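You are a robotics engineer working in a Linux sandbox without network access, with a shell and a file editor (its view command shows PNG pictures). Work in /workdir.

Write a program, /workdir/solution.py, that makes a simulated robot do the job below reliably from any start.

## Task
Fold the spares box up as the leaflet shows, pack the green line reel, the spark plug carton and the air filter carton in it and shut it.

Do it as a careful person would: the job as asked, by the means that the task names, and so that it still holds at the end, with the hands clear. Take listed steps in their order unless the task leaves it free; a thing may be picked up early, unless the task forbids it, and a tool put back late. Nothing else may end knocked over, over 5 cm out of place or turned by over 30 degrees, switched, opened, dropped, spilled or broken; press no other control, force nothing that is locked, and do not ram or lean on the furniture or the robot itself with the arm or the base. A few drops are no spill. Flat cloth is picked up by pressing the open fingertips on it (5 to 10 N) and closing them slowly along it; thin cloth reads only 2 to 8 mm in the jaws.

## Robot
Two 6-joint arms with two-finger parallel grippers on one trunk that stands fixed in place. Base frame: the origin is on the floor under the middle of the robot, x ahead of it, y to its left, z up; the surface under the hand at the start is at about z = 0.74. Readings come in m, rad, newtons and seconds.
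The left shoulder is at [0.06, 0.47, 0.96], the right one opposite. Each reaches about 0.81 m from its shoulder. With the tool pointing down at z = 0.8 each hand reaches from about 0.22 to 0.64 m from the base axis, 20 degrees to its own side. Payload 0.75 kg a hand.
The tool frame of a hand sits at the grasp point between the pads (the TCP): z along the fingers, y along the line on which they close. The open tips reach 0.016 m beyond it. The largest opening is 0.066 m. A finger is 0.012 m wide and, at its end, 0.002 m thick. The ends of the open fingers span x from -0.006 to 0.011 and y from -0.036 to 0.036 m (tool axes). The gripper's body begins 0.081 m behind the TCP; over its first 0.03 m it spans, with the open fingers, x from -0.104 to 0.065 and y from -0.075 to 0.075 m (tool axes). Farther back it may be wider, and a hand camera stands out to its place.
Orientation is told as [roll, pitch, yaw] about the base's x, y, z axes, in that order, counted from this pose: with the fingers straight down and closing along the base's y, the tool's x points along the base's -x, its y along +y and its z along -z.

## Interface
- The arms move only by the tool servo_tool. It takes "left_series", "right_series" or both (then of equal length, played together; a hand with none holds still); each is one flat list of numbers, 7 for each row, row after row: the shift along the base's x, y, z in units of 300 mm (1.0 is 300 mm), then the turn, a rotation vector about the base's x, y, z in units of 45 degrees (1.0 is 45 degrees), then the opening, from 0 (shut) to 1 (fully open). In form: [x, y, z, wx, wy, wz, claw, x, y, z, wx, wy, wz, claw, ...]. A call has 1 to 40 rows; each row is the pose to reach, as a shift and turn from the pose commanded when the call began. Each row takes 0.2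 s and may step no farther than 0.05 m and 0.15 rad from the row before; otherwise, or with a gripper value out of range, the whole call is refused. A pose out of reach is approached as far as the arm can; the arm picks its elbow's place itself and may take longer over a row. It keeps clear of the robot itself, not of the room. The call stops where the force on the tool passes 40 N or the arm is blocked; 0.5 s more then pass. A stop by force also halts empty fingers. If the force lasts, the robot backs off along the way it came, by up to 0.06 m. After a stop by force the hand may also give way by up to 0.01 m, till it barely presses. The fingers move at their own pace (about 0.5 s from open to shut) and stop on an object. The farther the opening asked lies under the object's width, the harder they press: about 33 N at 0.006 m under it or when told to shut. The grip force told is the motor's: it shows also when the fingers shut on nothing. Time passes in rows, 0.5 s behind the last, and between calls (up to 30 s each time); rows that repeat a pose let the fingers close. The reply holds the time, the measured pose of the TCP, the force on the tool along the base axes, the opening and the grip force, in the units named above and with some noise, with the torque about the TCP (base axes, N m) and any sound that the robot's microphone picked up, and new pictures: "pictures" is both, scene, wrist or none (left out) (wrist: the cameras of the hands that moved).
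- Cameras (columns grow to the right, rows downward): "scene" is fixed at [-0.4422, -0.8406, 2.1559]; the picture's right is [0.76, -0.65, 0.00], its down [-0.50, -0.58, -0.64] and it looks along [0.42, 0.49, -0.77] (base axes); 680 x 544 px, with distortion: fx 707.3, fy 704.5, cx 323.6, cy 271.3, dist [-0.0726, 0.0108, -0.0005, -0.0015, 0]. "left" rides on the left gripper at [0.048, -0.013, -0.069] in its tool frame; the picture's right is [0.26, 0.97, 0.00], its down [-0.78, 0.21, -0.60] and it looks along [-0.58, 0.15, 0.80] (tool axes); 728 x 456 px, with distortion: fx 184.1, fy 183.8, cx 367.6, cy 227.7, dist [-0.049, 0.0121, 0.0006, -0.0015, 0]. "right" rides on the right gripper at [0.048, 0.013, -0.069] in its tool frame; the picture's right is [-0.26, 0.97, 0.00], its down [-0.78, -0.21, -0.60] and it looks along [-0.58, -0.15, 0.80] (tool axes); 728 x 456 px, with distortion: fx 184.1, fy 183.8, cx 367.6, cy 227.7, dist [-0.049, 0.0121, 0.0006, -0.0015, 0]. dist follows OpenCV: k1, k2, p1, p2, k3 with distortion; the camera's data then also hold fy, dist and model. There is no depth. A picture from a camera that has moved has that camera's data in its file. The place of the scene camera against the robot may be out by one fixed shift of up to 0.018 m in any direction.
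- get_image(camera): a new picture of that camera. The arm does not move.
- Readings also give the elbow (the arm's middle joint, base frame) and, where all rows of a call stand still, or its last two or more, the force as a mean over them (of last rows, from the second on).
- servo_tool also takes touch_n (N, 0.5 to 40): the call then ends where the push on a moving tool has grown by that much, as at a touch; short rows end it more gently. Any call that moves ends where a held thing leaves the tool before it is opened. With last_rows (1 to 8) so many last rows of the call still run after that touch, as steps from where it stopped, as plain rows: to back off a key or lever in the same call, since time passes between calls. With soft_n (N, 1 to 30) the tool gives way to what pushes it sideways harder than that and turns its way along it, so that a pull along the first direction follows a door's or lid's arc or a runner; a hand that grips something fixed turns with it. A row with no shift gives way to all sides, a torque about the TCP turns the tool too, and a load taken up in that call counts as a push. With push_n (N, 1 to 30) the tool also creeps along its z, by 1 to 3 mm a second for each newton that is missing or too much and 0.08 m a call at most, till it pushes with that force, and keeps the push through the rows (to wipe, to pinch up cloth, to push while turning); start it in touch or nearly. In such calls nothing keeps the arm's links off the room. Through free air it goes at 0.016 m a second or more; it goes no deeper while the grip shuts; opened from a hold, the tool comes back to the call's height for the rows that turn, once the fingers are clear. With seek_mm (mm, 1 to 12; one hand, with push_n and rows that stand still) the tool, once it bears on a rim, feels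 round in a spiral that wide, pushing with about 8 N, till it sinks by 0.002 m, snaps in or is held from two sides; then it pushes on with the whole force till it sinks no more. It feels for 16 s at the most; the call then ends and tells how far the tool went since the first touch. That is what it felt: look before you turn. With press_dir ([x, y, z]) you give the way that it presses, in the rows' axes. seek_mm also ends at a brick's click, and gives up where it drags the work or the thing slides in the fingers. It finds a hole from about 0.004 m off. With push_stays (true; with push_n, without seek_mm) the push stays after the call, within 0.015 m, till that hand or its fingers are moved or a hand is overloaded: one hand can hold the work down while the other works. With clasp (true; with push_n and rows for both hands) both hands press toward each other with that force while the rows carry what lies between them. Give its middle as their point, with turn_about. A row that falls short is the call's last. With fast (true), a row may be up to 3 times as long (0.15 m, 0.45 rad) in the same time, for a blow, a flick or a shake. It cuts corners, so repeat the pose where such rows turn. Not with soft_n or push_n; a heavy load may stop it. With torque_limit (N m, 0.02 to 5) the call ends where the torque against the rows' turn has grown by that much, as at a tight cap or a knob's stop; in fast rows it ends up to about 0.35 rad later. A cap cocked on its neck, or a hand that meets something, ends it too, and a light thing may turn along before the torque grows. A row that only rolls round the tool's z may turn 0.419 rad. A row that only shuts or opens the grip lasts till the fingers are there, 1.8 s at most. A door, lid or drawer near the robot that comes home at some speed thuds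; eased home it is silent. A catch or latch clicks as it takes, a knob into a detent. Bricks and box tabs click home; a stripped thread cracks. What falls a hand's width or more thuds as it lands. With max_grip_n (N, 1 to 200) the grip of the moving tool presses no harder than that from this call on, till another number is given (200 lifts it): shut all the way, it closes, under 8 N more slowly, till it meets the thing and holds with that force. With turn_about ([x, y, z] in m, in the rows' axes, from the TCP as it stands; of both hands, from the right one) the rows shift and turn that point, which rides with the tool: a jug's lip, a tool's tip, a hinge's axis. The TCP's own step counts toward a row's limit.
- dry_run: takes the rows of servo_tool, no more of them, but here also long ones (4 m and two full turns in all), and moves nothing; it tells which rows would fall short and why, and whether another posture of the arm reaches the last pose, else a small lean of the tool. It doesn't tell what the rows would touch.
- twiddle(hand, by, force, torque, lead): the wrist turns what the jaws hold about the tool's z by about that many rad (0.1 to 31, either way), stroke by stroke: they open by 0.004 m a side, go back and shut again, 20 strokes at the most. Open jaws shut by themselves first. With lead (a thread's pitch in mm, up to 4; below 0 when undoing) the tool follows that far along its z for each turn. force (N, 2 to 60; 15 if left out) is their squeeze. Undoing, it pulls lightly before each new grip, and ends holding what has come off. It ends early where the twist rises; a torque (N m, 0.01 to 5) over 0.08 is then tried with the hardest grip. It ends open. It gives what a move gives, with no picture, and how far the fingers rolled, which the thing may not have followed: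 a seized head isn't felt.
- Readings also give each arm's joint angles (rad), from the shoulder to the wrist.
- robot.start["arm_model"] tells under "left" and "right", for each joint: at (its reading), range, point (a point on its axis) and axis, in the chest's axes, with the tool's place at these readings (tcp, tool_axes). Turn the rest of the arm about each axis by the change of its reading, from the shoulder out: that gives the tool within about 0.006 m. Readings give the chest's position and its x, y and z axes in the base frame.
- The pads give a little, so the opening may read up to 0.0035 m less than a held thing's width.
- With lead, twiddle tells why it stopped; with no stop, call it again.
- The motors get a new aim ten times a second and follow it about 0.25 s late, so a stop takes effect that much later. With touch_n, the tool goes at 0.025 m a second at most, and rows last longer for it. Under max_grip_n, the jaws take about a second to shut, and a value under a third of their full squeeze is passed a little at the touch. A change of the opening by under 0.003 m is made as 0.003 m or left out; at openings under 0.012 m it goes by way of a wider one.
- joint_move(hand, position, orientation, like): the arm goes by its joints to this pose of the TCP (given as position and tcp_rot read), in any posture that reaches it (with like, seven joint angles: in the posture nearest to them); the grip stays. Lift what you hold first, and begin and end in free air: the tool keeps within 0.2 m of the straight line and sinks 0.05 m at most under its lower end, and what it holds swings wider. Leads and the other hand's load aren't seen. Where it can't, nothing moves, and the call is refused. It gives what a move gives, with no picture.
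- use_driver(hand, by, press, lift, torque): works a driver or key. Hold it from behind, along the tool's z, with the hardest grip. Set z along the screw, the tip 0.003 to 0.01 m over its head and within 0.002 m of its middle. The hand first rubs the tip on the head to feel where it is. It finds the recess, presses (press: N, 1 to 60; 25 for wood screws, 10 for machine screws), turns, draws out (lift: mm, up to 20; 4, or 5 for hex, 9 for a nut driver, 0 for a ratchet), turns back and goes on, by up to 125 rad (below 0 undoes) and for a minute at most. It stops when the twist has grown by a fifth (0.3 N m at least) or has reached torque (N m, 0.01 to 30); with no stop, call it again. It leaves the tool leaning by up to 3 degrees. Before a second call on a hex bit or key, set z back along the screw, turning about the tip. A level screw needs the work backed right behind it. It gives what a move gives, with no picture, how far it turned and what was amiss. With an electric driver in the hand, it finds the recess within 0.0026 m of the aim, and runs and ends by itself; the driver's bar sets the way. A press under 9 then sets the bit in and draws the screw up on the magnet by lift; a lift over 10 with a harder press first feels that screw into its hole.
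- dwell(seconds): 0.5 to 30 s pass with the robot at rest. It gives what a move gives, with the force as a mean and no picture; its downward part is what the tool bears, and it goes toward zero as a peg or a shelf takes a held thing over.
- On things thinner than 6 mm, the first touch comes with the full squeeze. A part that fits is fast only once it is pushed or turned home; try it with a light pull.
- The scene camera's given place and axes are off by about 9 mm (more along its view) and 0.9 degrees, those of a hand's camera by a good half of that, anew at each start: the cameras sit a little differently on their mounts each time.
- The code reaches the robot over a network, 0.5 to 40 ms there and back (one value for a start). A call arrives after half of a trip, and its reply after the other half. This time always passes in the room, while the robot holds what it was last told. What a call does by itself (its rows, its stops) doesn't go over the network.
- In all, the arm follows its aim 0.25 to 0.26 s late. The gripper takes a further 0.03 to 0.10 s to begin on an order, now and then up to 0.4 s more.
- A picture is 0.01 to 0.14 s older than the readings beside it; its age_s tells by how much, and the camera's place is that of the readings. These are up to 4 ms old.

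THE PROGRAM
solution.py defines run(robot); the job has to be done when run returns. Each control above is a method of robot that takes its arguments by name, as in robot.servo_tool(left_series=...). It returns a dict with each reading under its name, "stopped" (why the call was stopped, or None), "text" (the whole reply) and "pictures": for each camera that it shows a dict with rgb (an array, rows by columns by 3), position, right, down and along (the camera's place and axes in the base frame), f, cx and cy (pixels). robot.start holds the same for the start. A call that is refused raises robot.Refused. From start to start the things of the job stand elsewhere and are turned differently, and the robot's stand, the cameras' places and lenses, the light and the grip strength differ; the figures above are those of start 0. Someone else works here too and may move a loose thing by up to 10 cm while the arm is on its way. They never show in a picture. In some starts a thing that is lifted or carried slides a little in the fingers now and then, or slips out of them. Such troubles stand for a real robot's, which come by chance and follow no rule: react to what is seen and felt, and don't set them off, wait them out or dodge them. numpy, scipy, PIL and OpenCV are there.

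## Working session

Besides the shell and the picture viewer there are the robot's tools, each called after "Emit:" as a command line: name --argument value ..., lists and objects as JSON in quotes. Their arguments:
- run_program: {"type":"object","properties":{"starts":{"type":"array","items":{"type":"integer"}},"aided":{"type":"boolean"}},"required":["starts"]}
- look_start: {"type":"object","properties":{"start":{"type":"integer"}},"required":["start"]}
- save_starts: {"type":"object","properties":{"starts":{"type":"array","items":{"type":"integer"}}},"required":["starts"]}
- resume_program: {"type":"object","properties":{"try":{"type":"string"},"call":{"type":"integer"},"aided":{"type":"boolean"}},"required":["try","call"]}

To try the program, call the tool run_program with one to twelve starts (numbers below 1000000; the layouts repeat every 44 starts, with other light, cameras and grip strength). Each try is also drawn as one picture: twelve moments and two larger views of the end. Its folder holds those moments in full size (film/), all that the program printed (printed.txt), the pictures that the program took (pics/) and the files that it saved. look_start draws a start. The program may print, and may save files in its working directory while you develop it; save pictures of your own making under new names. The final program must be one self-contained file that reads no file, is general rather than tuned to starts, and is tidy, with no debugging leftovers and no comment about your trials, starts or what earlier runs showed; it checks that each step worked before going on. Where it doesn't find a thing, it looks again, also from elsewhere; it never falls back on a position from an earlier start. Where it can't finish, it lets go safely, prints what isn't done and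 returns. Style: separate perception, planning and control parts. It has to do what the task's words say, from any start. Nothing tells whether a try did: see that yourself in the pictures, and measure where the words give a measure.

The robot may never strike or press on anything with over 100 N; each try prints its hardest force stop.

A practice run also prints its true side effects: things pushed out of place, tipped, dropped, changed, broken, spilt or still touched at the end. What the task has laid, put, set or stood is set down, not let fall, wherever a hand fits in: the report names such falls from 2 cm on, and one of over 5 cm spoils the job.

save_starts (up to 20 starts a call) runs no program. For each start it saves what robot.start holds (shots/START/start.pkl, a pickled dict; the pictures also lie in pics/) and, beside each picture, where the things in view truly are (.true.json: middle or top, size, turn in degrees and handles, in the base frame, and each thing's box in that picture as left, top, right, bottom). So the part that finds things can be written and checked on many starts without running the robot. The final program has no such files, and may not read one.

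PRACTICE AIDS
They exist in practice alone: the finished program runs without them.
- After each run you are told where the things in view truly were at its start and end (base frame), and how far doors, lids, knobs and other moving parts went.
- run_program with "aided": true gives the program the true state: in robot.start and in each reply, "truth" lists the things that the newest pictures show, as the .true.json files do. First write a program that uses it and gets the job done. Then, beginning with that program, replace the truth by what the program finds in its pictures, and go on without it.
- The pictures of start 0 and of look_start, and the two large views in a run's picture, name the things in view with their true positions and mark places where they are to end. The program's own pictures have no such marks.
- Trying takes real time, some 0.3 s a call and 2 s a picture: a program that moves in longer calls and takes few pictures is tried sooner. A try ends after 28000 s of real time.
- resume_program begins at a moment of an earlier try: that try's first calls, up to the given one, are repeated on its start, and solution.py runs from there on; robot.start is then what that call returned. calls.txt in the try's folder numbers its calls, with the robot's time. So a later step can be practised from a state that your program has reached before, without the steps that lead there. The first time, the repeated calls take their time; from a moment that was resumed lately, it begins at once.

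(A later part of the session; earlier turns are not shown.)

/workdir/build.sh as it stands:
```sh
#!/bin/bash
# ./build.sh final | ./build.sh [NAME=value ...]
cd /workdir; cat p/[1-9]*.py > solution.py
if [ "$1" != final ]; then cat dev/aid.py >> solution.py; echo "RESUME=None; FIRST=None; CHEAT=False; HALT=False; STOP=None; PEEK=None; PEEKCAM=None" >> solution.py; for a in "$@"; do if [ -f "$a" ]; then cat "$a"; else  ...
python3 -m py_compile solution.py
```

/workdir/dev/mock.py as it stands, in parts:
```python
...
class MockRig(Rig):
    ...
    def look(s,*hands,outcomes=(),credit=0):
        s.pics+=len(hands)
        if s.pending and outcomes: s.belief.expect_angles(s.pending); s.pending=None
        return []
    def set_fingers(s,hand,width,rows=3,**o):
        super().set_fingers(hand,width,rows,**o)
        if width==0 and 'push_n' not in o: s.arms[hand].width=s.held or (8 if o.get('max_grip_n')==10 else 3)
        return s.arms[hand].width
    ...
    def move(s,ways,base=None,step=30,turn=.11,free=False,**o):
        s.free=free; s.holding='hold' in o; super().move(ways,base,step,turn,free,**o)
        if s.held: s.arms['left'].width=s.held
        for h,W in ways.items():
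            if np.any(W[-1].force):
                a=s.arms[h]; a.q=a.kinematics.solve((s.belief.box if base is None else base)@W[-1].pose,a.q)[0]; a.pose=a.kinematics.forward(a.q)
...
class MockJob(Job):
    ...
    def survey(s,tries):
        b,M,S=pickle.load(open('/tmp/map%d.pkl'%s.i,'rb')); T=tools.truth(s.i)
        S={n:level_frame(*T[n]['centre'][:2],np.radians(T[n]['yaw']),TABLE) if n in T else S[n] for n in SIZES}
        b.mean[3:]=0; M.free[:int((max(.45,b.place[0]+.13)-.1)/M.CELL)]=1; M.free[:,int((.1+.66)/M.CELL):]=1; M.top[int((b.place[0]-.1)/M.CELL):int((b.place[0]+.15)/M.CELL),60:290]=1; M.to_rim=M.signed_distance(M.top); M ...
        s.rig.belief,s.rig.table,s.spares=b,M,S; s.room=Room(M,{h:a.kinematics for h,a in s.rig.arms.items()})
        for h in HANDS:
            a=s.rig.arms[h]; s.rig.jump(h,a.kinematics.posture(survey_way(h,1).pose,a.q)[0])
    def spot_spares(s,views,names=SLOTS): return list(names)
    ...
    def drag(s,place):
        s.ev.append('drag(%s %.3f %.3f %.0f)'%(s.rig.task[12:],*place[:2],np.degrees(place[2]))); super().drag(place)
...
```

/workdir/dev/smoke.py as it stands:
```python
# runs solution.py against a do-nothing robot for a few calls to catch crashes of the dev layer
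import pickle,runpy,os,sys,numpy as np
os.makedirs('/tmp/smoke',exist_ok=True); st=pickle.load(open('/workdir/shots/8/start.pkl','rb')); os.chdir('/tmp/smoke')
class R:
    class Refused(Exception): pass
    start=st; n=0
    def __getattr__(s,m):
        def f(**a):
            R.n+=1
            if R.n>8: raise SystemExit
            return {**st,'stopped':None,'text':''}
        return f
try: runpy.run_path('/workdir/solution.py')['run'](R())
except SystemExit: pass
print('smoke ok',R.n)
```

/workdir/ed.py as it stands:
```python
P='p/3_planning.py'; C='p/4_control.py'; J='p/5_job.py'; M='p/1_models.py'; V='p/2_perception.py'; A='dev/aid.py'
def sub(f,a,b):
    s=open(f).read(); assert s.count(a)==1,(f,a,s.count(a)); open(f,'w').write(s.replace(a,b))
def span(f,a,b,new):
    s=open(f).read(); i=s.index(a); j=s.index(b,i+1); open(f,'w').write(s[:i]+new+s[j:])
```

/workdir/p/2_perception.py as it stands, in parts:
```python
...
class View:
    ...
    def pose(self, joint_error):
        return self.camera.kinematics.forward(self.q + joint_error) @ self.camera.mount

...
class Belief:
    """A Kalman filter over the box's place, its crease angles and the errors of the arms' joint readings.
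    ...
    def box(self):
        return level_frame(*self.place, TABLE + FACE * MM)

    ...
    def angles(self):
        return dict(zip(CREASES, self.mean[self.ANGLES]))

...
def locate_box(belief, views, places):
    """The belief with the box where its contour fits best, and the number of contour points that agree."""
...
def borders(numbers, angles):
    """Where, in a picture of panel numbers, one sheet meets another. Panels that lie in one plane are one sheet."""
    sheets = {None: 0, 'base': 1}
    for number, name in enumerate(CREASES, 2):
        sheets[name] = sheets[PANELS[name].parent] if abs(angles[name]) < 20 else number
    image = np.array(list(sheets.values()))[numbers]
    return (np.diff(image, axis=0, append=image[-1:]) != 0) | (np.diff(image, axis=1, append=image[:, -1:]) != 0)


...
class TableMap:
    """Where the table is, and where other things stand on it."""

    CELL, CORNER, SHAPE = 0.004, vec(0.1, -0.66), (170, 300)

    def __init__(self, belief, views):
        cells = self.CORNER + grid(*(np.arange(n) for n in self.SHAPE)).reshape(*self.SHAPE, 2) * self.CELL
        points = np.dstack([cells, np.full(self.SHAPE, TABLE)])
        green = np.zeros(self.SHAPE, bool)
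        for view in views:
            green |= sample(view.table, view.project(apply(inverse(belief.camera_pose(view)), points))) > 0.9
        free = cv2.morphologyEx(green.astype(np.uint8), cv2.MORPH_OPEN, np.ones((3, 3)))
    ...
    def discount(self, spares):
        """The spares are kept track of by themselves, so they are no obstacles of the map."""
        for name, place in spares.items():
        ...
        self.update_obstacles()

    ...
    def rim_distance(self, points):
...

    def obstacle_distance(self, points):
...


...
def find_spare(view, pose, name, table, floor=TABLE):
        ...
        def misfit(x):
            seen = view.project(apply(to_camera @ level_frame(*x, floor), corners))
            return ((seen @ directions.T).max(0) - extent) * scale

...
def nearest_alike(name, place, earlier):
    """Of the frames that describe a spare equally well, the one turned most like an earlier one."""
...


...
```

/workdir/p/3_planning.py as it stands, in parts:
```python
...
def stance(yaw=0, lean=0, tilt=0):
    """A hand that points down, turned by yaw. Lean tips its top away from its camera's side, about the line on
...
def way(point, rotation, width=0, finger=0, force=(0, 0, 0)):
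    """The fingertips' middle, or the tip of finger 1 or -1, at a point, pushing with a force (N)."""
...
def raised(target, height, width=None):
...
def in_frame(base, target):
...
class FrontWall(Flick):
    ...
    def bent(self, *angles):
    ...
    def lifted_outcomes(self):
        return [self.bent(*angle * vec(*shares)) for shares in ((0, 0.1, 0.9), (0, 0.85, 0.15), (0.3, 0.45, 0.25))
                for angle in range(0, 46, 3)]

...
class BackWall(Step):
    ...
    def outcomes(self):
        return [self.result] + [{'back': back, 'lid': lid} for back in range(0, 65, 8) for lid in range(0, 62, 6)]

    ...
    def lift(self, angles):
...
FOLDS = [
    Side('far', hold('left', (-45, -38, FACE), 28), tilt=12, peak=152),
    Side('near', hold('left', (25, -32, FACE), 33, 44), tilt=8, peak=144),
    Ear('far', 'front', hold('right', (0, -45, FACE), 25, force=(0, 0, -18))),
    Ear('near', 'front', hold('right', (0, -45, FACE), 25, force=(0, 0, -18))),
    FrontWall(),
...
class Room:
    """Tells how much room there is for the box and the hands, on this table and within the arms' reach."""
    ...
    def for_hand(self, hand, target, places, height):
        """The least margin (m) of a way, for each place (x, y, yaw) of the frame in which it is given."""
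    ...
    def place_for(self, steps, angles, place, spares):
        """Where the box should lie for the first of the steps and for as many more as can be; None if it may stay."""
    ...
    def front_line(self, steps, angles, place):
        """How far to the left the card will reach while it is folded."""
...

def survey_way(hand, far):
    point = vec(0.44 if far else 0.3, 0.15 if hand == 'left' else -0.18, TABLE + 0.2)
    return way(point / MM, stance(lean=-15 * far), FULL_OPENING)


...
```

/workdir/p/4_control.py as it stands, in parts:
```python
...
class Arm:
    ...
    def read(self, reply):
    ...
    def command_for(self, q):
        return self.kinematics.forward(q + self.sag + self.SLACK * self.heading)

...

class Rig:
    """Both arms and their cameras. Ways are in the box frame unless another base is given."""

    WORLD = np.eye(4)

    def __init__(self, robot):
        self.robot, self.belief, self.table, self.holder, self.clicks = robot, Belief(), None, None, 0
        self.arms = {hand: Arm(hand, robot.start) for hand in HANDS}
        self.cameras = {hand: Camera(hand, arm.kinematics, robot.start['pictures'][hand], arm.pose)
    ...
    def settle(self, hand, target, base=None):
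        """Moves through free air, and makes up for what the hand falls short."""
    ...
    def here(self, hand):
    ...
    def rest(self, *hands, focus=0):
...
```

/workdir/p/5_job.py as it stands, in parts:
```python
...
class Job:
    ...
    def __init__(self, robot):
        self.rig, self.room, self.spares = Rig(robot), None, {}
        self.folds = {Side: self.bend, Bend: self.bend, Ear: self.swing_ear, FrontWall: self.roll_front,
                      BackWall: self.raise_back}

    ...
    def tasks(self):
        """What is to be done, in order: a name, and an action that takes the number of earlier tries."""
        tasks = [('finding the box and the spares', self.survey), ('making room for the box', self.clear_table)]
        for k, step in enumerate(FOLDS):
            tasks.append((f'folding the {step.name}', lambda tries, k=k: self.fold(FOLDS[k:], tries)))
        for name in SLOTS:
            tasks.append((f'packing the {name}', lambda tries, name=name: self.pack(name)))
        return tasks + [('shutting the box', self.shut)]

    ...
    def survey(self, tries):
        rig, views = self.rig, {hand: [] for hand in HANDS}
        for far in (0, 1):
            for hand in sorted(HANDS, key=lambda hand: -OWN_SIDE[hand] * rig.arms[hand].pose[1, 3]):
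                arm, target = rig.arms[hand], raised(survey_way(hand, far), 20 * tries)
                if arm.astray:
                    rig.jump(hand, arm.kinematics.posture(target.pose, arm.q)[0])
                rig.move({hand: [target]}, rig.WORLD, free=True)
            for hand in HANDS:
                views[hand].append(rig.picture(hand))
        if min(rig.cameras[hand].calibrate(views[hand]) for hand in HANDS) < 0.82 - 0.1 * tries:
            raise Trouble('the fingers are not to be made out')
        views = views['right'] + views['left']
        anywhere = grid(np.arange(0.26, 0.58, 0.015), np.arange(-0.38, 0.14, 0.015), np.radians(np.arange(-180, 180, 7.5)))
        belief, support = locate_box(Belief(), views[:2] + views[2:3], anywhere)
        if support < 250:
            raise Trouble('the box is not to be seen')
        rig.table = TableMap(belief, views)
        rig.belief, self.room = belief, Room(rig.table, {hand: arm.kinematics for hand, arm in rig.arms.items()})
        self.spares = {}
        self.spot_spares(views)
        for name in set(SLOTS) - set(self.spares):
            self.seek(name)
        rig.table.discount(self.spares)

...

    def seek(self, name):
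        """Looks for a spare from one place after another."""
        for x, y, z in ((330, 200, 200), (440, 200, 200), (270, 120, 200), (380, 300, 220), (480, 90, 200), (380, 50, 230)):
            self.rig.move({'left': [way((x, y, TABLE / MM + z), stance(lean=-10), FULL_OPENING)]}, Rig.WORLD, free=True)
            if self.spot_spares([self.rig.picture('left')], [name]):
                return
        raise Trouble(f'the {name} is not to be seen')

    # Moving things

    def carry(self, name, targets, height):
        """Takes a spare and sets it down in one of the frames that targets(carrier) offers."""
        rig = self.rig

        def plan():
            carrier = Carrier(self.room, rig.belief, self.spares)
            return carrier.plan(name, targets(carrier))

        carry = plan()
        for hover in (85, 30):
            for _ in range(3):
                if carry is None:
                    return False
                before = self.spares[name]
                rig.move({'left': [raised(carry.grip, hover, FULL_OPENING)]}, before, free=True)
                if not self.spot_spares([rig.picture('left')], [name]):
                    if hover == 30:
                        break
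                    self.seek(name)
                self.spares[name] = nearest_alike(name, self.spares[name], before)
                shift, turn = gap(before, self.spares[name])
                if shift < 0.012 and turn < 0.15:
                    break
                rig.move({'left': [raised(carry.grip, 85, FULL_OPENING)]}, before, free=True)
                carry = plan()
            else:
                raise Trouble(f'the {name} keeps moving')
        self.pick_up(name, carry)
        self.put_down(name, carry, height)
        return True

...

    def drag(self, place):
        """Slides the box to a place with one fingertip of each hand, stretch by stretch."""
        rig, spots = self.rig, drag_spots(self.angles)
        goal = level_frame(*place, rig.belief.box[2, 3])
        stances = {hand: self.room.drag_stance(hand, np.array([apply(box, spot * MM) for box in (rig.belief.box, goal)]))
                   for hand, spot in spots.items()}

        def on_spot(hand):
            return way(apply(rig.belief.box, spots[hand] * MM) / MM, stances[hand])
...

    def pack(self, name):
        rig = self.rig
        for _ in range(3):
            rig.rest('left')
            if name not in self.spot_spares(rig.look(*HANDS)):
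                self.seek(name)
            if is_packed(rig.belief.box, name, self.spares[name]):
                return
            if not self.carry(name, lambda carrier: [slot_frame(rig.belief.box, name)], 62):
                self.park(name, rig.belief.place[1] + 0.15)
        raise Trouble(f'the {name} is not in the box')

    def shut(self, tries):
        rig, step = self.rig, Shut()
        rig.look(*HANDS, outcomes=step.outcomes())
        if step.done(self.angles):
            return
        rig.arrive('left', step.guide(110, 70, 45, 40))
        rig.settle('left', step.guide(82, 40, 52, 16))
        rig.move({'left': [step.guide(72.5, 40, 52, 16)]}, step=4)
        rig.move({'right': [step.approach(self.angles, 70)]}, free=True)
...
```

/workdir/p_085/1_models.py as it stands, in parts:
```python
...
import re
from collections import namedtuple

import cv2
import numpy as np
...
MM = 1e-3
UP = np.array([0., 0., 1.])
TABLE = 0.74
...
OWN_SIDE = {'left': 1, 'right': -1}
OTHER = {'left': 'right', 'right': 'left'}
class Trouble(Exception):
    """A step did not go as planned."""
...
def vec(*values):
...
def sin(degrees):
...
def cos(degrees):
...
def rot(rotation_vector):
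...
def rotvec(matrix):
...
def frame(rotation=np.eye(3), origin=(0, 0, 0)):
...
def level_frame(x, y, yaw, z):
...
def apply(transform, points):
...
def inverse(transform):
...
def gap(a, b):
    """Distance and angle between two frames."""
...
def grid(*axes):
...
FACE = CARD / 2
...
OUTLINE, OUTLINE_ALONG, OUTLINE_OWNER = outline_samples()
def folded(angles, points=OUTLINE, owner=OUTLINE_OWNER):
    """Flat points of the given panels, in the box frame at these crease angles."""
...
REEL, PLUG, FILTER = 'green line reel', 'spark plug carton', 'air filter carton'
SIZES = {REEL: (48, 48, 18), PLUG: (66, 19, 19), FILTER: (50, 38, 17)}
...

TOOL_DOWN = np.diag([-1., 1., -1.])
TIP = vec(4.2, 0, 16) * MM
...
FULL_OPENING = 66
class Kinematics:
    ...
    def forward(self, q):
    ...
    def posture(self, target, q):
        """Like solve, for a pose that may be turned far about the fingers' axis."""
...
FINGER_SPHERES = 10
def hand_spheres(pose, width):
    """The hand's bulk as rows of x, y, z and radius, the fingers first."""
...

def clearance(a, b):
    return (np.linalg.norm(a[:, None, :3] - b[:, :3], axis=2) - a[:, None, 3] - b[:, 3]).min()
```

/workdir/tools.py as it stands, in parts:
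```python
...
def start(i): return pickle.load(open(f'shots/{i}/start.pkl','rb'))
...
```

```bash
cd /workdir && python3 - <<'E'
exec(open('ed.py').read())
sub(V,"if abs(angles[name]) < 20 else number","if abs(angles[name]) < 35 else number")
sub(P,"""        return [self.bent(*angle * vec(*shares)) for shares in ((0, 0.1, 0.9), (0, 0.85, 0.15), (0.3, 0.45, 0.25))
                for angle in range(0, 46, 3)]""","""        return [self.bent(*angle * vec(0.04, 0.2, 0.76)) for angle in range(0, 50, 3)]""")
sub(P,"for back in range(0, 65, 8) for lid in range(0, 62, 6)]","for back in range(0, 49, 8) for lid in range(0, 43, 6)]")
sub(C,"        return self.kinematics.forward(q + self.sag + self.SLACK * self.heading)",
"""        lowest, highest = self.kinematics.limits.T
        return self.kinematics.forward(np.clip(q + self.sag + self.SLACK * self.heading, lowest + 0.015, highest - 0.015))""")
E
export OMP_NUM_THREADS=1 OPENBLAS_NUM_THREADS=1; python3 t48.py 080 081 083 084 086; python3 - <<'E'
import cv2,tools,pickle,numpy as np
ims=[]
for s in (26,33):
    ims+=[cv2.imread('shots/%d/pics/000_scene.png'%s)]
cv2.imwrite('v/a.png',np.hstack(ims))
st=pickle.load(open('shots/26/start.pkl','rb')); print([k for k in st]); print({k:(v if k!='rgb' else 0) for k,v in st['pictures']['left'].items()}); print(st['arm_model']['left'])
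E
cat dev/mock.py
```

```text
080_start11 [332, 333] check front 90/89 top 90/80 inner 90/99
080_start14 [249]  front 1/0 top 7/2 inner 28/36
080_start14 [267, 268]  front 2/0 top 3/0 inner 17/24
080_start2 [230]  front 3/-0 top 5/22 inner 18/4
080_start2 [248, 249]  front 3/7 top 72/81 inner 6/6
080_start2 [300, 301]  front 13/8 top 44/86 inner 63/18
080_start4 [229]  front 1/-0 top 7/1 inner 27/36
080_start4 [247, 248]  front 2/0 top 6/0 inner 22/32
080_start4 [492, 493] check back 39/45 lid 38/31
080_start4 [588, 589] check back 58/52 lid 44/54
081_start2 [231]  front 2/0 top 0/3 inner -0/23
083_start4 [589, 590] check back 88/87 lid 88/95
084_start2 [239, 240]  front 4/0 top 3/22 inner 20/4
086_start20 [234]  front 1/0 top 5/1 inner 17/25
086_start24 [259, 260]  front 31/31 top 6/5 inner 38/49
086_start24 [301, 302]  front 31/30 top 5/5 inner 37/49
086_start29 [237]  front 2/-0 top 5/1 inner 15/25
086_start36 [653, 654] check back 89/88 lid 87/95
086_start9 [256]  front 3/5 top 3/8 inner 16/5
086_start9 [273, 274]  front 3/4 top 2/6 inner 11/4
086_start9 [301, 302]  front 1/3 top 1/5 inner 11/2
086_start9 [359, 360] check front 90/89 top 90/83 inner 90/96
['stopped', 'text', 't', 'left_position', 'left_tcp_rot', 'left_contact_force', 'left_ft_torque', 'left_width', 'left_grasp_force', 'left_joint angles', 'left_elbow', 'right_position', 'right_tcp_rot', 'right_contact_force', 'right_ft_torque', 'right_width', 'right_grasp_force', 'right_joint angles', 'right_elbow', 'chest position', 'chest axes', 'pictures', 'arm_model']
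{'position': array([0.2942, 0.0867, 1.0641]), 'right': array([-0.2532,  0.9671,  0.022 ]), 'down': array([0.7853, 0.1923, 0.5885]), 'along': array([ 0.5649,  0.1663, -0.8082]), 'f': 184.1, 'cx': 367.6, 'cy': 227.7, 'fy': 183.8, 'dist': array([-0.049 ,  0.0121,  0.0006, -0.0015,  0.    ]), 'model': 'radial', 'age_s': 0.022, 'rgb': 0}
{'at': [0.92485, 0.39026, 0.0, 1.23866, 0.00052, 1.53624, 0.92171], 'range': [[-3.05433, 3.05433], [-1.81514, 1.22173], [0.0, 0.0], [0.03491, 3.10669], [-3.05433, 3.05433], [-1.8326, 2.19911], [-3.05433, 3.05433]], 'point': [[0.06, 0.47, -0.048], [0.06, 0.47, 0.0], [0.06, 0.47, 0.0], [0.1619, 0.3349, 0.2548], [0.2821, 0.1755, 0.2432], [0.3422, 0.0957, 0.2374], [0.3406, 0.0977, 0.1326]], 'axis': [[0.0, 0.0, -1.0], [0.7985, 0.602, 0.0], [0.0, 0.0, 0.0], [0.7985, 0.602, 0.0], [-0.601, 0.7971, 0.0581], [0.7985, 0.602, -0.0006], [0.0147, -0.0185, 0.9997]], 'slides': [False, False, False, False, False, False, False], 'tcp': [0.3393, 0.0994, 0.0377], 'tool_axes': [[-0.9999, 0.0022, 0.0139], [0.0025, 0.9998, 0.0184], [-0.0139, 0.0185, -0.9997]]}
exec(open('plib.py').read())
import inspect
class FakeRobot:
    class Refused(Exception): pass
    def __init__(s,i): s.start=tools.start(i)
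def where():
    return '>'.join('%s:%d'%(f.function,f.lineno) for f in inspect.stack()[2:7][::-1] if f.filename.endswith('5_job.py'))
class MockRig(Rig):
    rows=0; calls=0; pics=0; notes=None; pending=None
    def note(s,k,v,lim):
        if v<lim:
            key=(s.task,k,where()); s.notes[key]=min(s.notes.get(key,1),v)
    def call(s,method,hands,**a):
        s.calls+=1
        if method=='servo_tool':
            for h in HANDS:
                if h+'_series' in a:
                    R=np.array(a[h+'_series']).reshape(-1,7); P=np.r_[np.zeros((1,7)),R]
                    d=np.linalg.norm(np.diff(P[:,:3],axis=0),axis=1).max()*.3
                    t=max(np.linalg.norm(rotvec(rot(x[3:6]*np.pi/4)@rot(y[3:6]*np.pi/4).T)) for x,y in zip(P[1:],P))
                    s.note('step',.05-d,0); s.note('turn',.15-t,0); s.note('open',min(R[:,6].min(),1-R[:,6].max()),0)
                    arm=s.arms[h]
                    if inspect.stack()[1].function=='lift':
                        arm.q=arm.kinematics.solve(frame(origin=R[-1,:3]*.3)@arm.kinematics.forward(arm.q),arm.q)[0]
                    elif not (h==s.holder and s.holding): arm.q=arm.aim
                    arm.pose=arm.kinematics.forward(arm.q); arm.width=arm.opening
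            s.rows+=len(R)+2.5
        if method=='dwell': s.rows+=a['seconds']*5
    def jump(s,hand,q):
        super().jump(hand,q); a=s.arms[hand]; a.q=q; a.pose=a.kinematics.forward(q); s.rows+=4
    def picture(s,h): s.pics+=1
    def look(s,*hands,outcomes=(),credit=0):
        s.pics+=len(hands)
        if s.pending and outcomes: s.belief.expect_angles(s.pending); s.pending=None
        return []
    def set_fingers(s,hand,width,rows=3,**o):
        super().set_fingers(hand,width,rows,**o)
        if width==0 and 'push_n' not in o: s.arms[hand].width=s.held or (8 if o.get('max_grip_n')==10 else 3)
        return s.arms[hand].width
    held=0; free=False; holding=False
    def move(s,ways,base=None,step=30,turn=.11,free=False,**o):
        s.free=free; s.holding='hold' in o; super().move(ways,base,step,turn,free,**o)
        if s.held: s.arms['left'].width=s.held
        for h,W in ways.items():
            if np.any(W[-1].force):
                a=s.arms[h]; a.q=a.kinematics.solve((s.belief.box if base is None else base)@W[-1].pose,a.q)[0]; a.pose=a.kinematics.forward(a.q)
    def keep_apart(s,paths,count):
        inward=np.cross(UP,OUTLINE_ALONG); card=apply(s.belief.box,np.concatenate([folded(s.belief.angles,OUTLINE+inward*d*MM)[::2] for d in(0,15)])); card=np.c_[card,np.full(len(card),FACE*MM)]
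        for row in range(count):
            B={}
            for h in HANDS:
                arm=s.arms[h]; _,w,q=paths[h][row] if h in paths else arm.still(); B[h]=S=arm_spheres(arm.kinematics,q,w)
                if h not in paths: continue
                xo,zo=S[:,0]-.165,S[:,2]-.835; s.note(h+' bench',(np.where(zo>0,np.hypot(np.maximum(xo,0),zo),xo)-S[:,3])[:-7].min(),.008)
                s.note(h+' body-table',(S[FINGER_SPHERES:,2]-S[FINGER_SPHERES:,3]).min()-TABLE,.004)
                foot=S[:,:2]-np.outer(S[:,2]-TABLE,(.55,0)); m=(S[:,0]>.42)&(foot[:,0]>.36)&(S[:,2]-S[:,3]<TABLE+.27)
                s.note(h+' leaflet',np.where(m,s.table.obstacle_distance(foot)-S[:,3],1).min(),.002)
                s.note(h+' roll',3.05-abs(q[5]),0)
                s.note(h+' reach',.6-np.linalg.norm(S[-8,:3]-arm.kinematics.shoulder),0)
                s.note(h+' body-card',clearance(S[FINGER_SPHERES:],card),.002)
                if s.free:
                    s.note(h+' finger-card',clearance(S[:FINGER_SPHERES],card),-.0005)
                    o=[apply(T,spare_corners(n)) for n,T in s.job.spares.items() if n!=s.job.moving]
                    o=np.concatenate(o); s.note(h+' spare',clearance(S,np.c_[o,np.zeros(len(o))]),.002)
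            s.note('hands',clearance(B['left'],B['right']),.004)
class MockJob(Job):
    moving=None
    def __init__(s,i):
        super().__init__(FakeRobot(i)); s.i=i; s.rig.__class__=MockRig; s.rig.notes={}; s.rig.job=s; s.ev=[]
    def survey(s,tries):
        b,M,S=pickle.load(open('/tmp/map%d.pkl'%s.i,'rb')); T=tools.truth(s.i)
        S={n:level_frame(*T[n]['centre'][:2],np.radians(T[n]['yaw']),TABLE) if n in T else S[n] for n in SIZES}
        b.mean[3:]=0; M.free[:int((max(.45,b.place[0]+.13)-.1)/M.CELL)]=1; M.free[:,int((.1+.66)/M.CELL):]=1; M.top[int((b.place[0]-.1)/M.CELL):int((b.place[0]+.15)/M.CELL),60:290]=1; M.to_rim=M.signed_distance(M.top); M.discount(S)
        s.rig.belief,s.rig.table,s.spares=b,M,S; s.room=Room(M,{h:a.kinematics for h,a in s.rig.arms.items()})
        for h in HANDS:
            a=s.rig.arms[h]; s.rig.jump(h,a.kinematics.posture(survey_way(h,1).pose,a.q)[0])
    def spot_spares(s,views,names=SLOTS): return list(names)
    def flick(s,step):
        s.rig.pending={'front':0,'top':4,'inner':20} if isinstance(step,FrontWall) else {step.crease:15}
        super().flick(step)
    def fold(s,steps,tries):
        s.step=steps[0]; super().fold(steps,tries)
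    def bend(s,step,tries):
        super().bend(step,tries); s.rig.belief.expect_angles(step.result)
    def swing_ear(s,step,tries):
        super().swing_ear(step,tries); s.rig.belief.expect_angles(step.result)
    def raise_back(s,step,tries):
        super().raise_back(step,tries); s.rig.belief.expect_angles(step.result)
    def check(s,step): s.rig.pending=step.result; super().check(step); s.rig.pending=None
    def drag(s,place):
        s.ev.append('drag(%s %.3f %.3f %.0f)'%(s.rig.task[12:],*place[:2],np.degrees(place[2]))); super().drag(place)
    def carry(s,name,*a):
        s.moving=name; r=super().carry(name,*a); s.moving=None
        s.ev.append('%s(%s)'%(name.split()[1],'%.2f %.2f'%tuple(s.spares[name][:2,3]) if r else 'NO')); return r
    def pick_up(s,name,carry): s.rig.held=carry.size; super().pick_up(name,carry)
    def put_down(s,name,carry,h): super().put_down(name,carry,h); s.rig.held=0
if __name__=='__main__':
  import traceback
  for i in map(int,sys.argv[1:]):
    j=MockJob(i); t=time.time()
    try:
        for n,a in j.tasks(): j.rig.task=n; a(0)
    except Trouble as e: print('  TROUBLE',j.rig.task,e,[f'{f.name}:{f.lineno}' for f in traceback.extract_tb(e.__traceback__)][2:])
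    print(i,'cpu %.0f sim %.0f s pics %d calls %d'%(time.time()-t,j.rig.rows/5,j.rig.pics,j.rig.calls),' '.join(j.ev))
    for k,v in j.rig.notes.items():
      if not('body-card' in k[1] or 'finger-card' in k[1] and k[0][:9] in('shutting ','folding t') and 'drag' not in k[2] or v>-.001 and k[1]!='turn'): print('    %-28s %-18s %6.1f %s'%(k[0],k[1],v*1000,k[2]))
```

View /workdir/v/a.png

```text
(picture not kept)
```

```bash
cd /workdir && cp -r p p_087 && python3 - <<'E'
exec(open('ed.py').read())
import re
for f in (M,V,P,J):
    s=open(f).read(); open(f,'w').write(s.replace('spare_corners','spare_hull'))
s=open('dev/mock.py').read(); open('dev/mock.py','w').write(s.replace('spare_corners','spare_hull'))
span(M,"def spare_hull(name):","TOOL_DOWN =",'''def spare_hull(name):
    """Points round a spare's lower and upper rim, about the middle of its underside."""
    length, width, height = np.array(SIZES[name]) * MM
    if name == REEL:
        rim = np.c_[cos(np.arange(0, 360, 10)), sin(np.arange(0, 360, 10))]
    else:
        rim = grid(np.linspace(-1, 1, 15), np.linspace(-1, 1, 9))
        rim = rim[np.abs(rim).max(1) == 1]
    return np.array([(*point, z) for z in (0, height) for point in rim * (length / 2, width / 2)])


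''')
sub(M,"def clearance(a, b):\n","def as_spheres(points):\n    return np.c_[points, np.zeros(len(points))]\n\n\ndef clearance(a, b):\n")
sub(V,"vec(0.1, -0.66), (170, 300)","vec(0.1, -0.66), (170, 330)")
sub(V,"corners, to_camera = spare_hull(name), inverse(pose)","hull, to_camera = spare_hull(name), inverse(pose)")
sub(V,"level_frame(*x, floor), corners))","level_frame(*x, floor), hull))")
s=open(P).read(); s=s[:s.index("def survey_way(")]+'''def aside_way(hand):
    """Where a hand waits while the other one works on its side of the table."""
    return way(vec(0.34, 0.43 * OWN_SIDE[hand], TABLE + 0.2) / MM, stance(), FULL_OPENING)


def survey_way(hand, far):
    point = vec(0.44 if far else 0.3, 0.15 if hand == 'left' else -0.18, TABLE + 0.2)
    return way(point / MM, stance(lean=-15 * far), FULL_OPENING)


def seeking_ways(near):
    """Hands and their places from which to look for a spare, first those next to where it was last seen."""
    spots = (0.33, 0.2), (0.44, 0.2), (0.27, 0.12), (0.38, 0.3), (0.48, 0.09), (0.38, 0.05), (0.3, 0.42), (0.36, -0.2)
    return [('left' if y > 0 else 'right', way(vec(x, y, TABLE + 0.21) / MM, stance(lean=-10), FULL_OPENING))
            for x, y in sorted(spots, key=lambda spot: np.linalg.norm(spot - near))]


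SLOTS = {REEL: (-30, -27, 0), PLUG: (36, -5, 90), FILTER: (-30, 23, 0)}


def is_packed(box, name, spare):
    """Whether a spare lies in the box, clear of the walls and of where the wings and the flap come down."""
    hull = apply(inverse(box) @ spare, spare_hull(name)) / MM
    return np.abs(hull[:, 0]).max() < 72 and -62 < hull[:, 1].min() and hull[:, 1].max() < 54


Carry = namedtuple('Carry', 'hand name grip size target')


class Carrier:
    """Chooses how a hand takes a spare, so that it fits in both where it takes it and where it puts it."""

    def __init__(self, room, belief, spares, name):
        self.room, self.box, self.name, self.here = room, belief.box, name, spares[name]
        inward = np.cross(UP, OUTLINE_ALONG)
        sheets = [folded(belief.angles, OUTLINE + inward * depth * MM)[::2] for depth in (0, 15)]
        self.card = apply(belief.box, np.concatenate(sheets))
        self.others = {other: place for other, place in spares.items() if other != name}
        self.obstacles = as_spheres(np.concatenate([self.card[self.card[:, 2] > TABLE + 0.008]] + [
            apply(place, spare_hull(other)) for other, place in self.others.items()]))

    def grips(self):
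        """Ways of holding the spare, in its own frame, each with the size between the fingers; the plainest first."""
        length, width, _ = SIZES[self.name]
        yaws = {REEL: np.arange(0, 360, 30), PLUG: (0, 180), FILTER: (0, 90, 180, 270)}[self.name]
        choices = grid(yaws, np.arange(-42, 43, 7), (0, -7, 7))
        for yaw, lean, tilt in sorted(choices, key=lambda choice: abs(choice[1] - 7) + 4 * abs(choice[2])):
            rotation, size = stance(yaw, lean, tilt), length if yaw % 180 else width
            yield way((*(rotation[:2, 2] * 6), 6 + 5 * sin(abs(lean))), rotation, min(size + 24, FULL_OPENING)), size

    def fits(self, hand, target):
        for height in (0, 30, 60):
            lifted = raised(target, height)
            spheres = hand_spheres(lifted.pose, target.width)
            if (self.room.for_hand(hand, lifted, np.zeros((1, 3)), 0)[0] < 0.002
                    or (spheres[:, 2] - spheres[:, 3])[FINGER_SPHERES:].min() < TABLE + 0.008
                    or clearance(spheres, self.obstacles) < 0.003):
                return False
        arm = self.room.kinematics[hand]
        q, miss = arm.posture(target.pose, arm.home)
        return miss < MM and abs(q[5]) < 2.9

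    def fitting_grips(self, hand, place):
        return ((grip, size) for grip, size in self.grips() if self.fits(hand, in_frame(place, grip)))

    def plan(self, hand, targets):
        """A carry to the first of the target frames that can be served, or None."""
        turns = [frame(rot(UP * turn)) for turn in np.radians(np.arange(0, 360, 30 if self.name == REEL else 180))]
        grips = list(islice(self.fitting_grips(hand, self.here), 40))
        for target in targets if grips else ():
            turned = sorted((target @ turn for turn in turns), key=lambda place: gap(place, self.here)[1])
            for (grip, size), place in product(grips, turned):
                if self.fits(hand, in_frame(place, grip._replace(width=size + 10))):
                    return Carry(hand, self.name, grip, size, place)
        return None

    def in_box(self):
        """A carry to the spare's own slot, or else to a free place in the box near it."""
        shifts = grid(np.arange(-84, 85, 6), np.arange(-60, 61, 6), (0,) if self.name == REEL else (0, 90))
        shifts = shifts[np.argsort(np.linalg.norm(shifts * (1, 1, 0.2), axis=1))]
        places = (self.box @ level_frame(u * MM, v * MM, np.radians(yaw), FACE * MM)
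                  for u, v, yaw in SLOTS[self.name] + shifts)
        hull = spare_hull(self.name)
        free = (place for place in places if is_packed(self.box, self.name, place)
                and clearance(as_spheres(apply(place, hull)), self.obstacles) > 0.004)
        return self.plan('left', islice(free, 30))

    def on_table(self, spots, costs):
        """A few distinct frames at free ones of these spots, the cheapest first."""
        table = self.room.table
        margins = [table.rim_distance(spots) - 0.045, table.obstacle_distance(spots) - 0.05,
                   np.linalg.norm(spots[:, None] - self.card[:, :2], axis=2).min(1) - 0.06]
        margins += [np.linalg.norm(spots - place[:2, 3], axis=1) - 0.085 for place in self.others.values()]
        costs = costs - 10 * np.minimum(np.min(margins, 0), 0)
        for _ in range(8):
            best = spots[np.argmin(costs)]
            for turn in (0, np.pi / 2):
                yield level_frame(*best, rotvec(self.here[:3, :3])[2] + turn, TABLE)
            costs[np.linalg.norm(spots - best, axis=1) < 0.025] = np.inf

    def beyond(self, line):
        """A carry to the table on the left of a line in y."""
        spots = grid(np.arange(0.26, 0.56, 0.01), np.arange(line, 0.6, 0.01))
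        costs = np.linalg.norm(spots - self.here[:2, 3], axis=1) + np.abs(spots[:, 0] - 0.38)
        return self.plan('left', self.on_table(spots, costs))

    def within_reach(self):
        """A carry by the right hand to where the left one can take the spare."""
        spots = grid(np.arange(0.26, 0.56, 0.01), np.arange(-0.3, 0.1, 0.01))
        places = self.on_table(spots, np.linalg.norm(spots - self.room.kinematics['left'].shoulder[:2], axis=1))
        return self.plan('right', (place for place in places if any(self.fitting_grips('left', place))))
'''
open(P,'w').write(s)
sub(M,"from collections import namedtuple\n","from collections import namedtuple\nfrom itertools import islice, product\n")
sub(C,"class Rig:",'''class Mirror:
    """The robot's mirror image: y is turned over, and left and right change places."""

    POINT, TURN = vec(1, -1, 1), vec(-1, 1, -1)

    def __init__(self, robot):
        self.robot, self.Refused, start = robot, robot.Refused, robot.start
        self.start = {**self.reflect(start), 'chest position': start['chest position'] * self.POINT,
                      'chest axes': self.axes(start['chest axes']), 'arm_model': {}}
        for hand, model in start['arm_model'].items():
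            self.start['arm_model'][OTHER[hand]] = {
                **model, 'point': model['point'] * self.POINT, 'axis': model['axis'] * self.TURN,
                'tcp': model['tcp'] * self.POINT, 'tool_axes': self.axes(model['tool_axes'])}

    def axes(self, axes):
        return axes * np.outer(self.POINT, self.POINT)

    def picture(self, picture):
        return {**picture, 'rgb': picture['rgb'][:, ::-1], 'cx': picture['rgb'].shape[1] - 1 - picture['cx'],
                'dist': picture['dist'] * vec(1, 1, 1, -1, 1), 'right': picture['right'] * self.TURN,
                **{name: picture[name] * self.POINT for name in ('position', 'down', 'along')}}

    def reflect(self, reply):
        factors = {'position': self.POINT, 'tcp_rot': self.TURN, 'contact_force': self.POINT, 'width': 1, 'joint angles': 1}
        readings = {f'{OTHER[hand]}_{name}': reply[f'{hand}_{name}'] * factor
                    for hand in HANDS for name, factor in factors.items() if f'{hand}_{name}' in reply}
        pictures = {OTHER[hand]: self.picture(picture)
                    for hand, picture in reply.get('pictures', {}).items() if hand in HANDS}
        return {**reply, **readings, 'pictures': pictures}

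    def servo_tool(self, left_series=(), right_series=(), **options):
        for name, series in (('right_series', left_series), ('left_series', right_series)):
            if series:
                options[name] = (np.reshape(series, (-1, 7)) * np.r_[self.POINT, self.TURN, 1]).ravel().tolist()
        return self.reflect(self.robot.servo_tool(**options))

    def joint_move(self, hand, position, orientation, like):
        return self.reflect(self.robot.joint_move(hand=OTHER[hand], position=(position * self.POINT).tolist(),
                                                  orientation=(orientation * self.TURN).tolist(), like=like))

    def get_image(self, camera):
        return self.reflect(self.robot.get_image(camera=OTHER[camera]))

    def dwell(self, seconds):
        return self.reflect(self.robot.dwell(seconds=seconds))


class Rig:''')
sub(J,"self.rig, self.room, self.spares = Rig(robot), None, {}","self.rig, self.room, self.spares, self.line = Rig(robot), None, {}, None")
sub(J,"""        for name in SLOTS:
            tasks.append((f'packing the {name}', lambda tries, name=name: self.pack(name)))""",
"""        for k, name in enumerate(SLOTS):
            tasks.append((f'packing the {name}', lambda tries, k=k: self.pack(list(SLOTS)[:k + 1])))""")
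span(J,"        anywhere = grid(","    def spot_spares(",'''        anywhere = grid(np.arange(0.26, 0.58, 0.015), np.arange(-0.375, 0.38, 0.015), np.radians(np.arange(-180, 180, 7.5)))
        belief, support = locate_box(Belief(), views, anywhere)
        if support < 250:
            raise Trouble('the box is not to be seen')
        if np.cos(belief.place[2]) < -0.1:
            self.take_mirror_image()
            return self.survey(tries)
        rig.table = TableMap(belief, views)
        rig.belief, self.room = belief, Room(rig.table, {hand: arm.kinematics for hand, arm in rig.arms.items()})
        self.spares = {}
        self.spot_spares(views)
        for name in set(SLOTS) - set(self.spares):
            self.seek(name)
        rig.table.discount(self.spares)
        self.line = self.room.front_line(FOLDS, self.angles, belief.place) + 0.07

    def take_mirror_image(self):
        """The folds are laid out for a front wall that faces left; otherwise the hands swap their parts."""
        self.rig = Rig(Mirror(self.rig.robot))
        self.rig.dwell(0.5)

''')
span(J,"    def seek(self, name):","    def drag(self, place):",'''    def seek(self, name):
        """Looks for a spare from one place after another."""
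        rig = self.rig
        for hand, target in seeking_ways(self.spares[name][:2, 3] if name in self.spares else vec(0.4, 0.15)):
            if rig.arms[OTHER[hand]].pose[1, 3] * OWN_SIDE[hand] > -0.1:
                rig.rest(OTHER[hand])
            rig.move({hand: [target]}, rig.WORLD, free=True)
            if self.spot_spares([rig.picture(hand)], [name]):
                return
        raise Trouble(f'the {name} is not to be seen')

    # Moving things

    def carry(self, name, plan, height):
        """Takes a spare where plan(carrier) says, lifted by a height; returns whether there was a way to."""
        for _ in range(4):
            carry = plan(Carrier(self.room, self.rig.belief, self.spares, name))
            if carry is None:
                return False
            if self.close_in(carry):
                self.pick_up(carry)
                try:
                    self.put_down(carry, height)
                except Trouble:
                    self.put_back(carry, height)
                    raise
                return True
        raise Trouble(f'the {name} keeps moving')

    def close_in(self, carry):
        """Comes down over a spare with a look at it from two heights; returns whether it is still in its place."""
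        rig, (hand, name, grip, *_) = self.rig, carry
        if self.spares[name][1, 3] * OWN_SIDE[hand] < 0 and not is_packed(rig.belief.box, name, self.spares[name]):
            rig.move({OTHER[hand]: [aside_way(OTHER[hand])]}, rig.WORLD, free=True)
        for hover in (85, 30):
            before = self.spares[name]
            rig.move({hand: [raised(grip, hover, FULL_OPENING)]}, before, free=True)
            seen = self.spot_spares([rig.picture(hand)], [name])
            if not seen and hover == 85:
                self.seek(name)
                rig.move({hand: [raised(grip, hover, FULL_OPENING)]}, before, free=True)
            self.spares[name] = nearest_alike(name, self.spares[name], before)
            shift, turn = gap(before, self.spares[name])
            if shift > 0.012 or turn > 0.15:
                rig.move({hand: [raised(grip, 85, FULL_OPENING)]}, before, free=True)
                return False
        return True

    def is_held(self, carry):
        return abs(self.rig.arms[carry.hand].width - carry.size) < 6

    def pick_up(self, carry):
        rig, (hand, name, grip, *_) = self.rig, carry
        rig.settle(hand, raised(grip, 22), self.spares[name])
        rig.move({hand: [grip]}, self.spares[name], step=8)
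        rig.set_fingers(hand, 0, 6, max_grip_n=7)
        if not self.is_held(carry):
            raise Trouble(f'the {name} is not between the fingers')

    def put_down(self, carry, height):
        rig, (hand, name, grip, size, target) = self.rig, carry
        end, width = in_frame(target, grip._replace(width=0)), min(size + 10, FULL_OPENING)
        start = rig.here(hand)
        start = raised(start, height + (end.pose[2, 3] - start.pose[2, 3]) / MM)
        rig.move({hand: [start, raised(end, height)]}, rig.WORLD, step=20, free=True)
        if not self.is_held(carry):
            raise Trouble(f'the {name} slipped out')
        rig.settle(hand, raised(end, height), rig.WORLD)
        rig.move({hand: [raised(end, 12)]}, rig.WORLD, step=12)
        rig.move({hand: [raised(end, -2)]}, rig.WORLD, step=4)
        self.spares[name] = target
        rig.set_fingers(hand, width, max_grip_n=200)
        rig.move({hand: [raised(end, 25, width), raised(end, 85, width)]}, rig.WORLD, step=15)

    def put_back(self, carry, height):
        """If the spare is still in the fingers after a carry went wrong, sets it down where it was taken."""
        if self.rig.set_fingers(carry.hand, self.rig.arms[carry.hand].opening) < carry.size + 6 and self.is_held(carry):
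            self.rig.lift(carry.hand, 0)
            self.put_down(carry._replace(target=self.spares[carry.name]), height)

    def park(self, name, line):
        """Takes a spare to the left of a line; if the left hand cannot get at it, the right one brings it nearer."""
        if not (self.carry(name, lambda carrier: carrier.beyond(line), 35) or self.carry(name, Carrier.within_reach, 35)):
            raise Trouble(f'there is no way to move the {name}')

    def in_the_way(self, leeway=0):
        return [name for name, place in self.spares.items() if place[1, 3] < self.line - leeway]

    def clear_table(self, tries):
        """Moves the spares that lie where the box has to go, the nearest to the left shoulder first."""
        rig = self.rig
        for _ in range(8):
            rig.rest(*HANDS)
            self.spot_spares(rig.look(*HANDS))
            if not self.in_the_way():
                return
            shoulder = rig.arms['left'].kinematics.shoulder
            self.park(min(self.in_the_way(), key=lambda name: np.linalg.norm(self.spares[name][:3, 3] - shoulder)),
                      self.line + 0.015)
        raise Trouble('the spares stay in the way')

''')
sub(J,"""        for _ in range(3):
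            place = self.room.place_for(""","""        if self.in_the_way(0.04):
            self.clear_table(tries)
        for _ in range(3):
            place = self.room.place_for(""")
span(J,"    def pack(self, name):","    def shut(self, tries):",'''    def pack(self, names):
        """Packs the last of these spares, and sees that the others are still in the box."""
        rig = self.rig
        for _ in range(4):
            rig.rest(*HANDS)
            if names[-1] not in self.spot_spares(rig.look(*HANDS)):
                self.seek(names[-1])
            outside = [name for name in names if not is_packed(rig.belief.box, name, self.spares[name])]
            if not outside:
                return
            if not self.carry(outside[0], Carrier.in_box, 62):
                self.park(outside[0], rig.belief.place[1] + 0.15)
        raise Trouble(f'the {outside[0]} is not in the box')

''')
E
grep -n "slot_frame\|parking_frames" p/*.py dev/*.py; ./build.sh && python3 dev/smoke.py; ls /tmp/map*.pkl | wc -l; cat t18.py
```

```text
8 finding the bo@0 0s  
8 END t=0 pics=2
smoke ok 9
44
exec(open('plib.py').read())
for i in map(int,sys.argv[1:]):
    s=tools.start(i); V=startviews(s); b=Belief(); t=time.time(); vs=[V['right'],V['left']]
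    b,n=locate_box(b,vs,grid(np.arange(.26,.58,.015),np.arange(-.36,.1,.015),np.radians(np.arange(-180,180,7.5)))); T=tools.truth(i)
    B=T['spares box']; e=np.r_[(b.place[:2]-B['centre'][:2])*1000,(np.degrees(b.place[2])-B['yaw']+360)%360-180]
    M=TableMap(b,vs); o=[]; S={}
    for name in SIZES:
        r=find_spare(V['left'],b.camera_pose(V['left']),name,M)
        if r is None or name not in T: o.append('-'); continue
        S[name]=r[0]; o.append('%s %.0f (%.1f)'%(np.round((r[0][:2,3]-T[name]['centre'][:2])*1000),0 if name==REEL else (np.degrees(rotvec(r[0][:3,:3])[2])-T[name]['yaw']+90)%180-90,r[1]*1000))
    M.discount(S); pickle.dump((b,M,S),open('/tmp/map%d.pkl'%i,'wb'))
    print(i,np.round(e),n,' | '.join(o))
```

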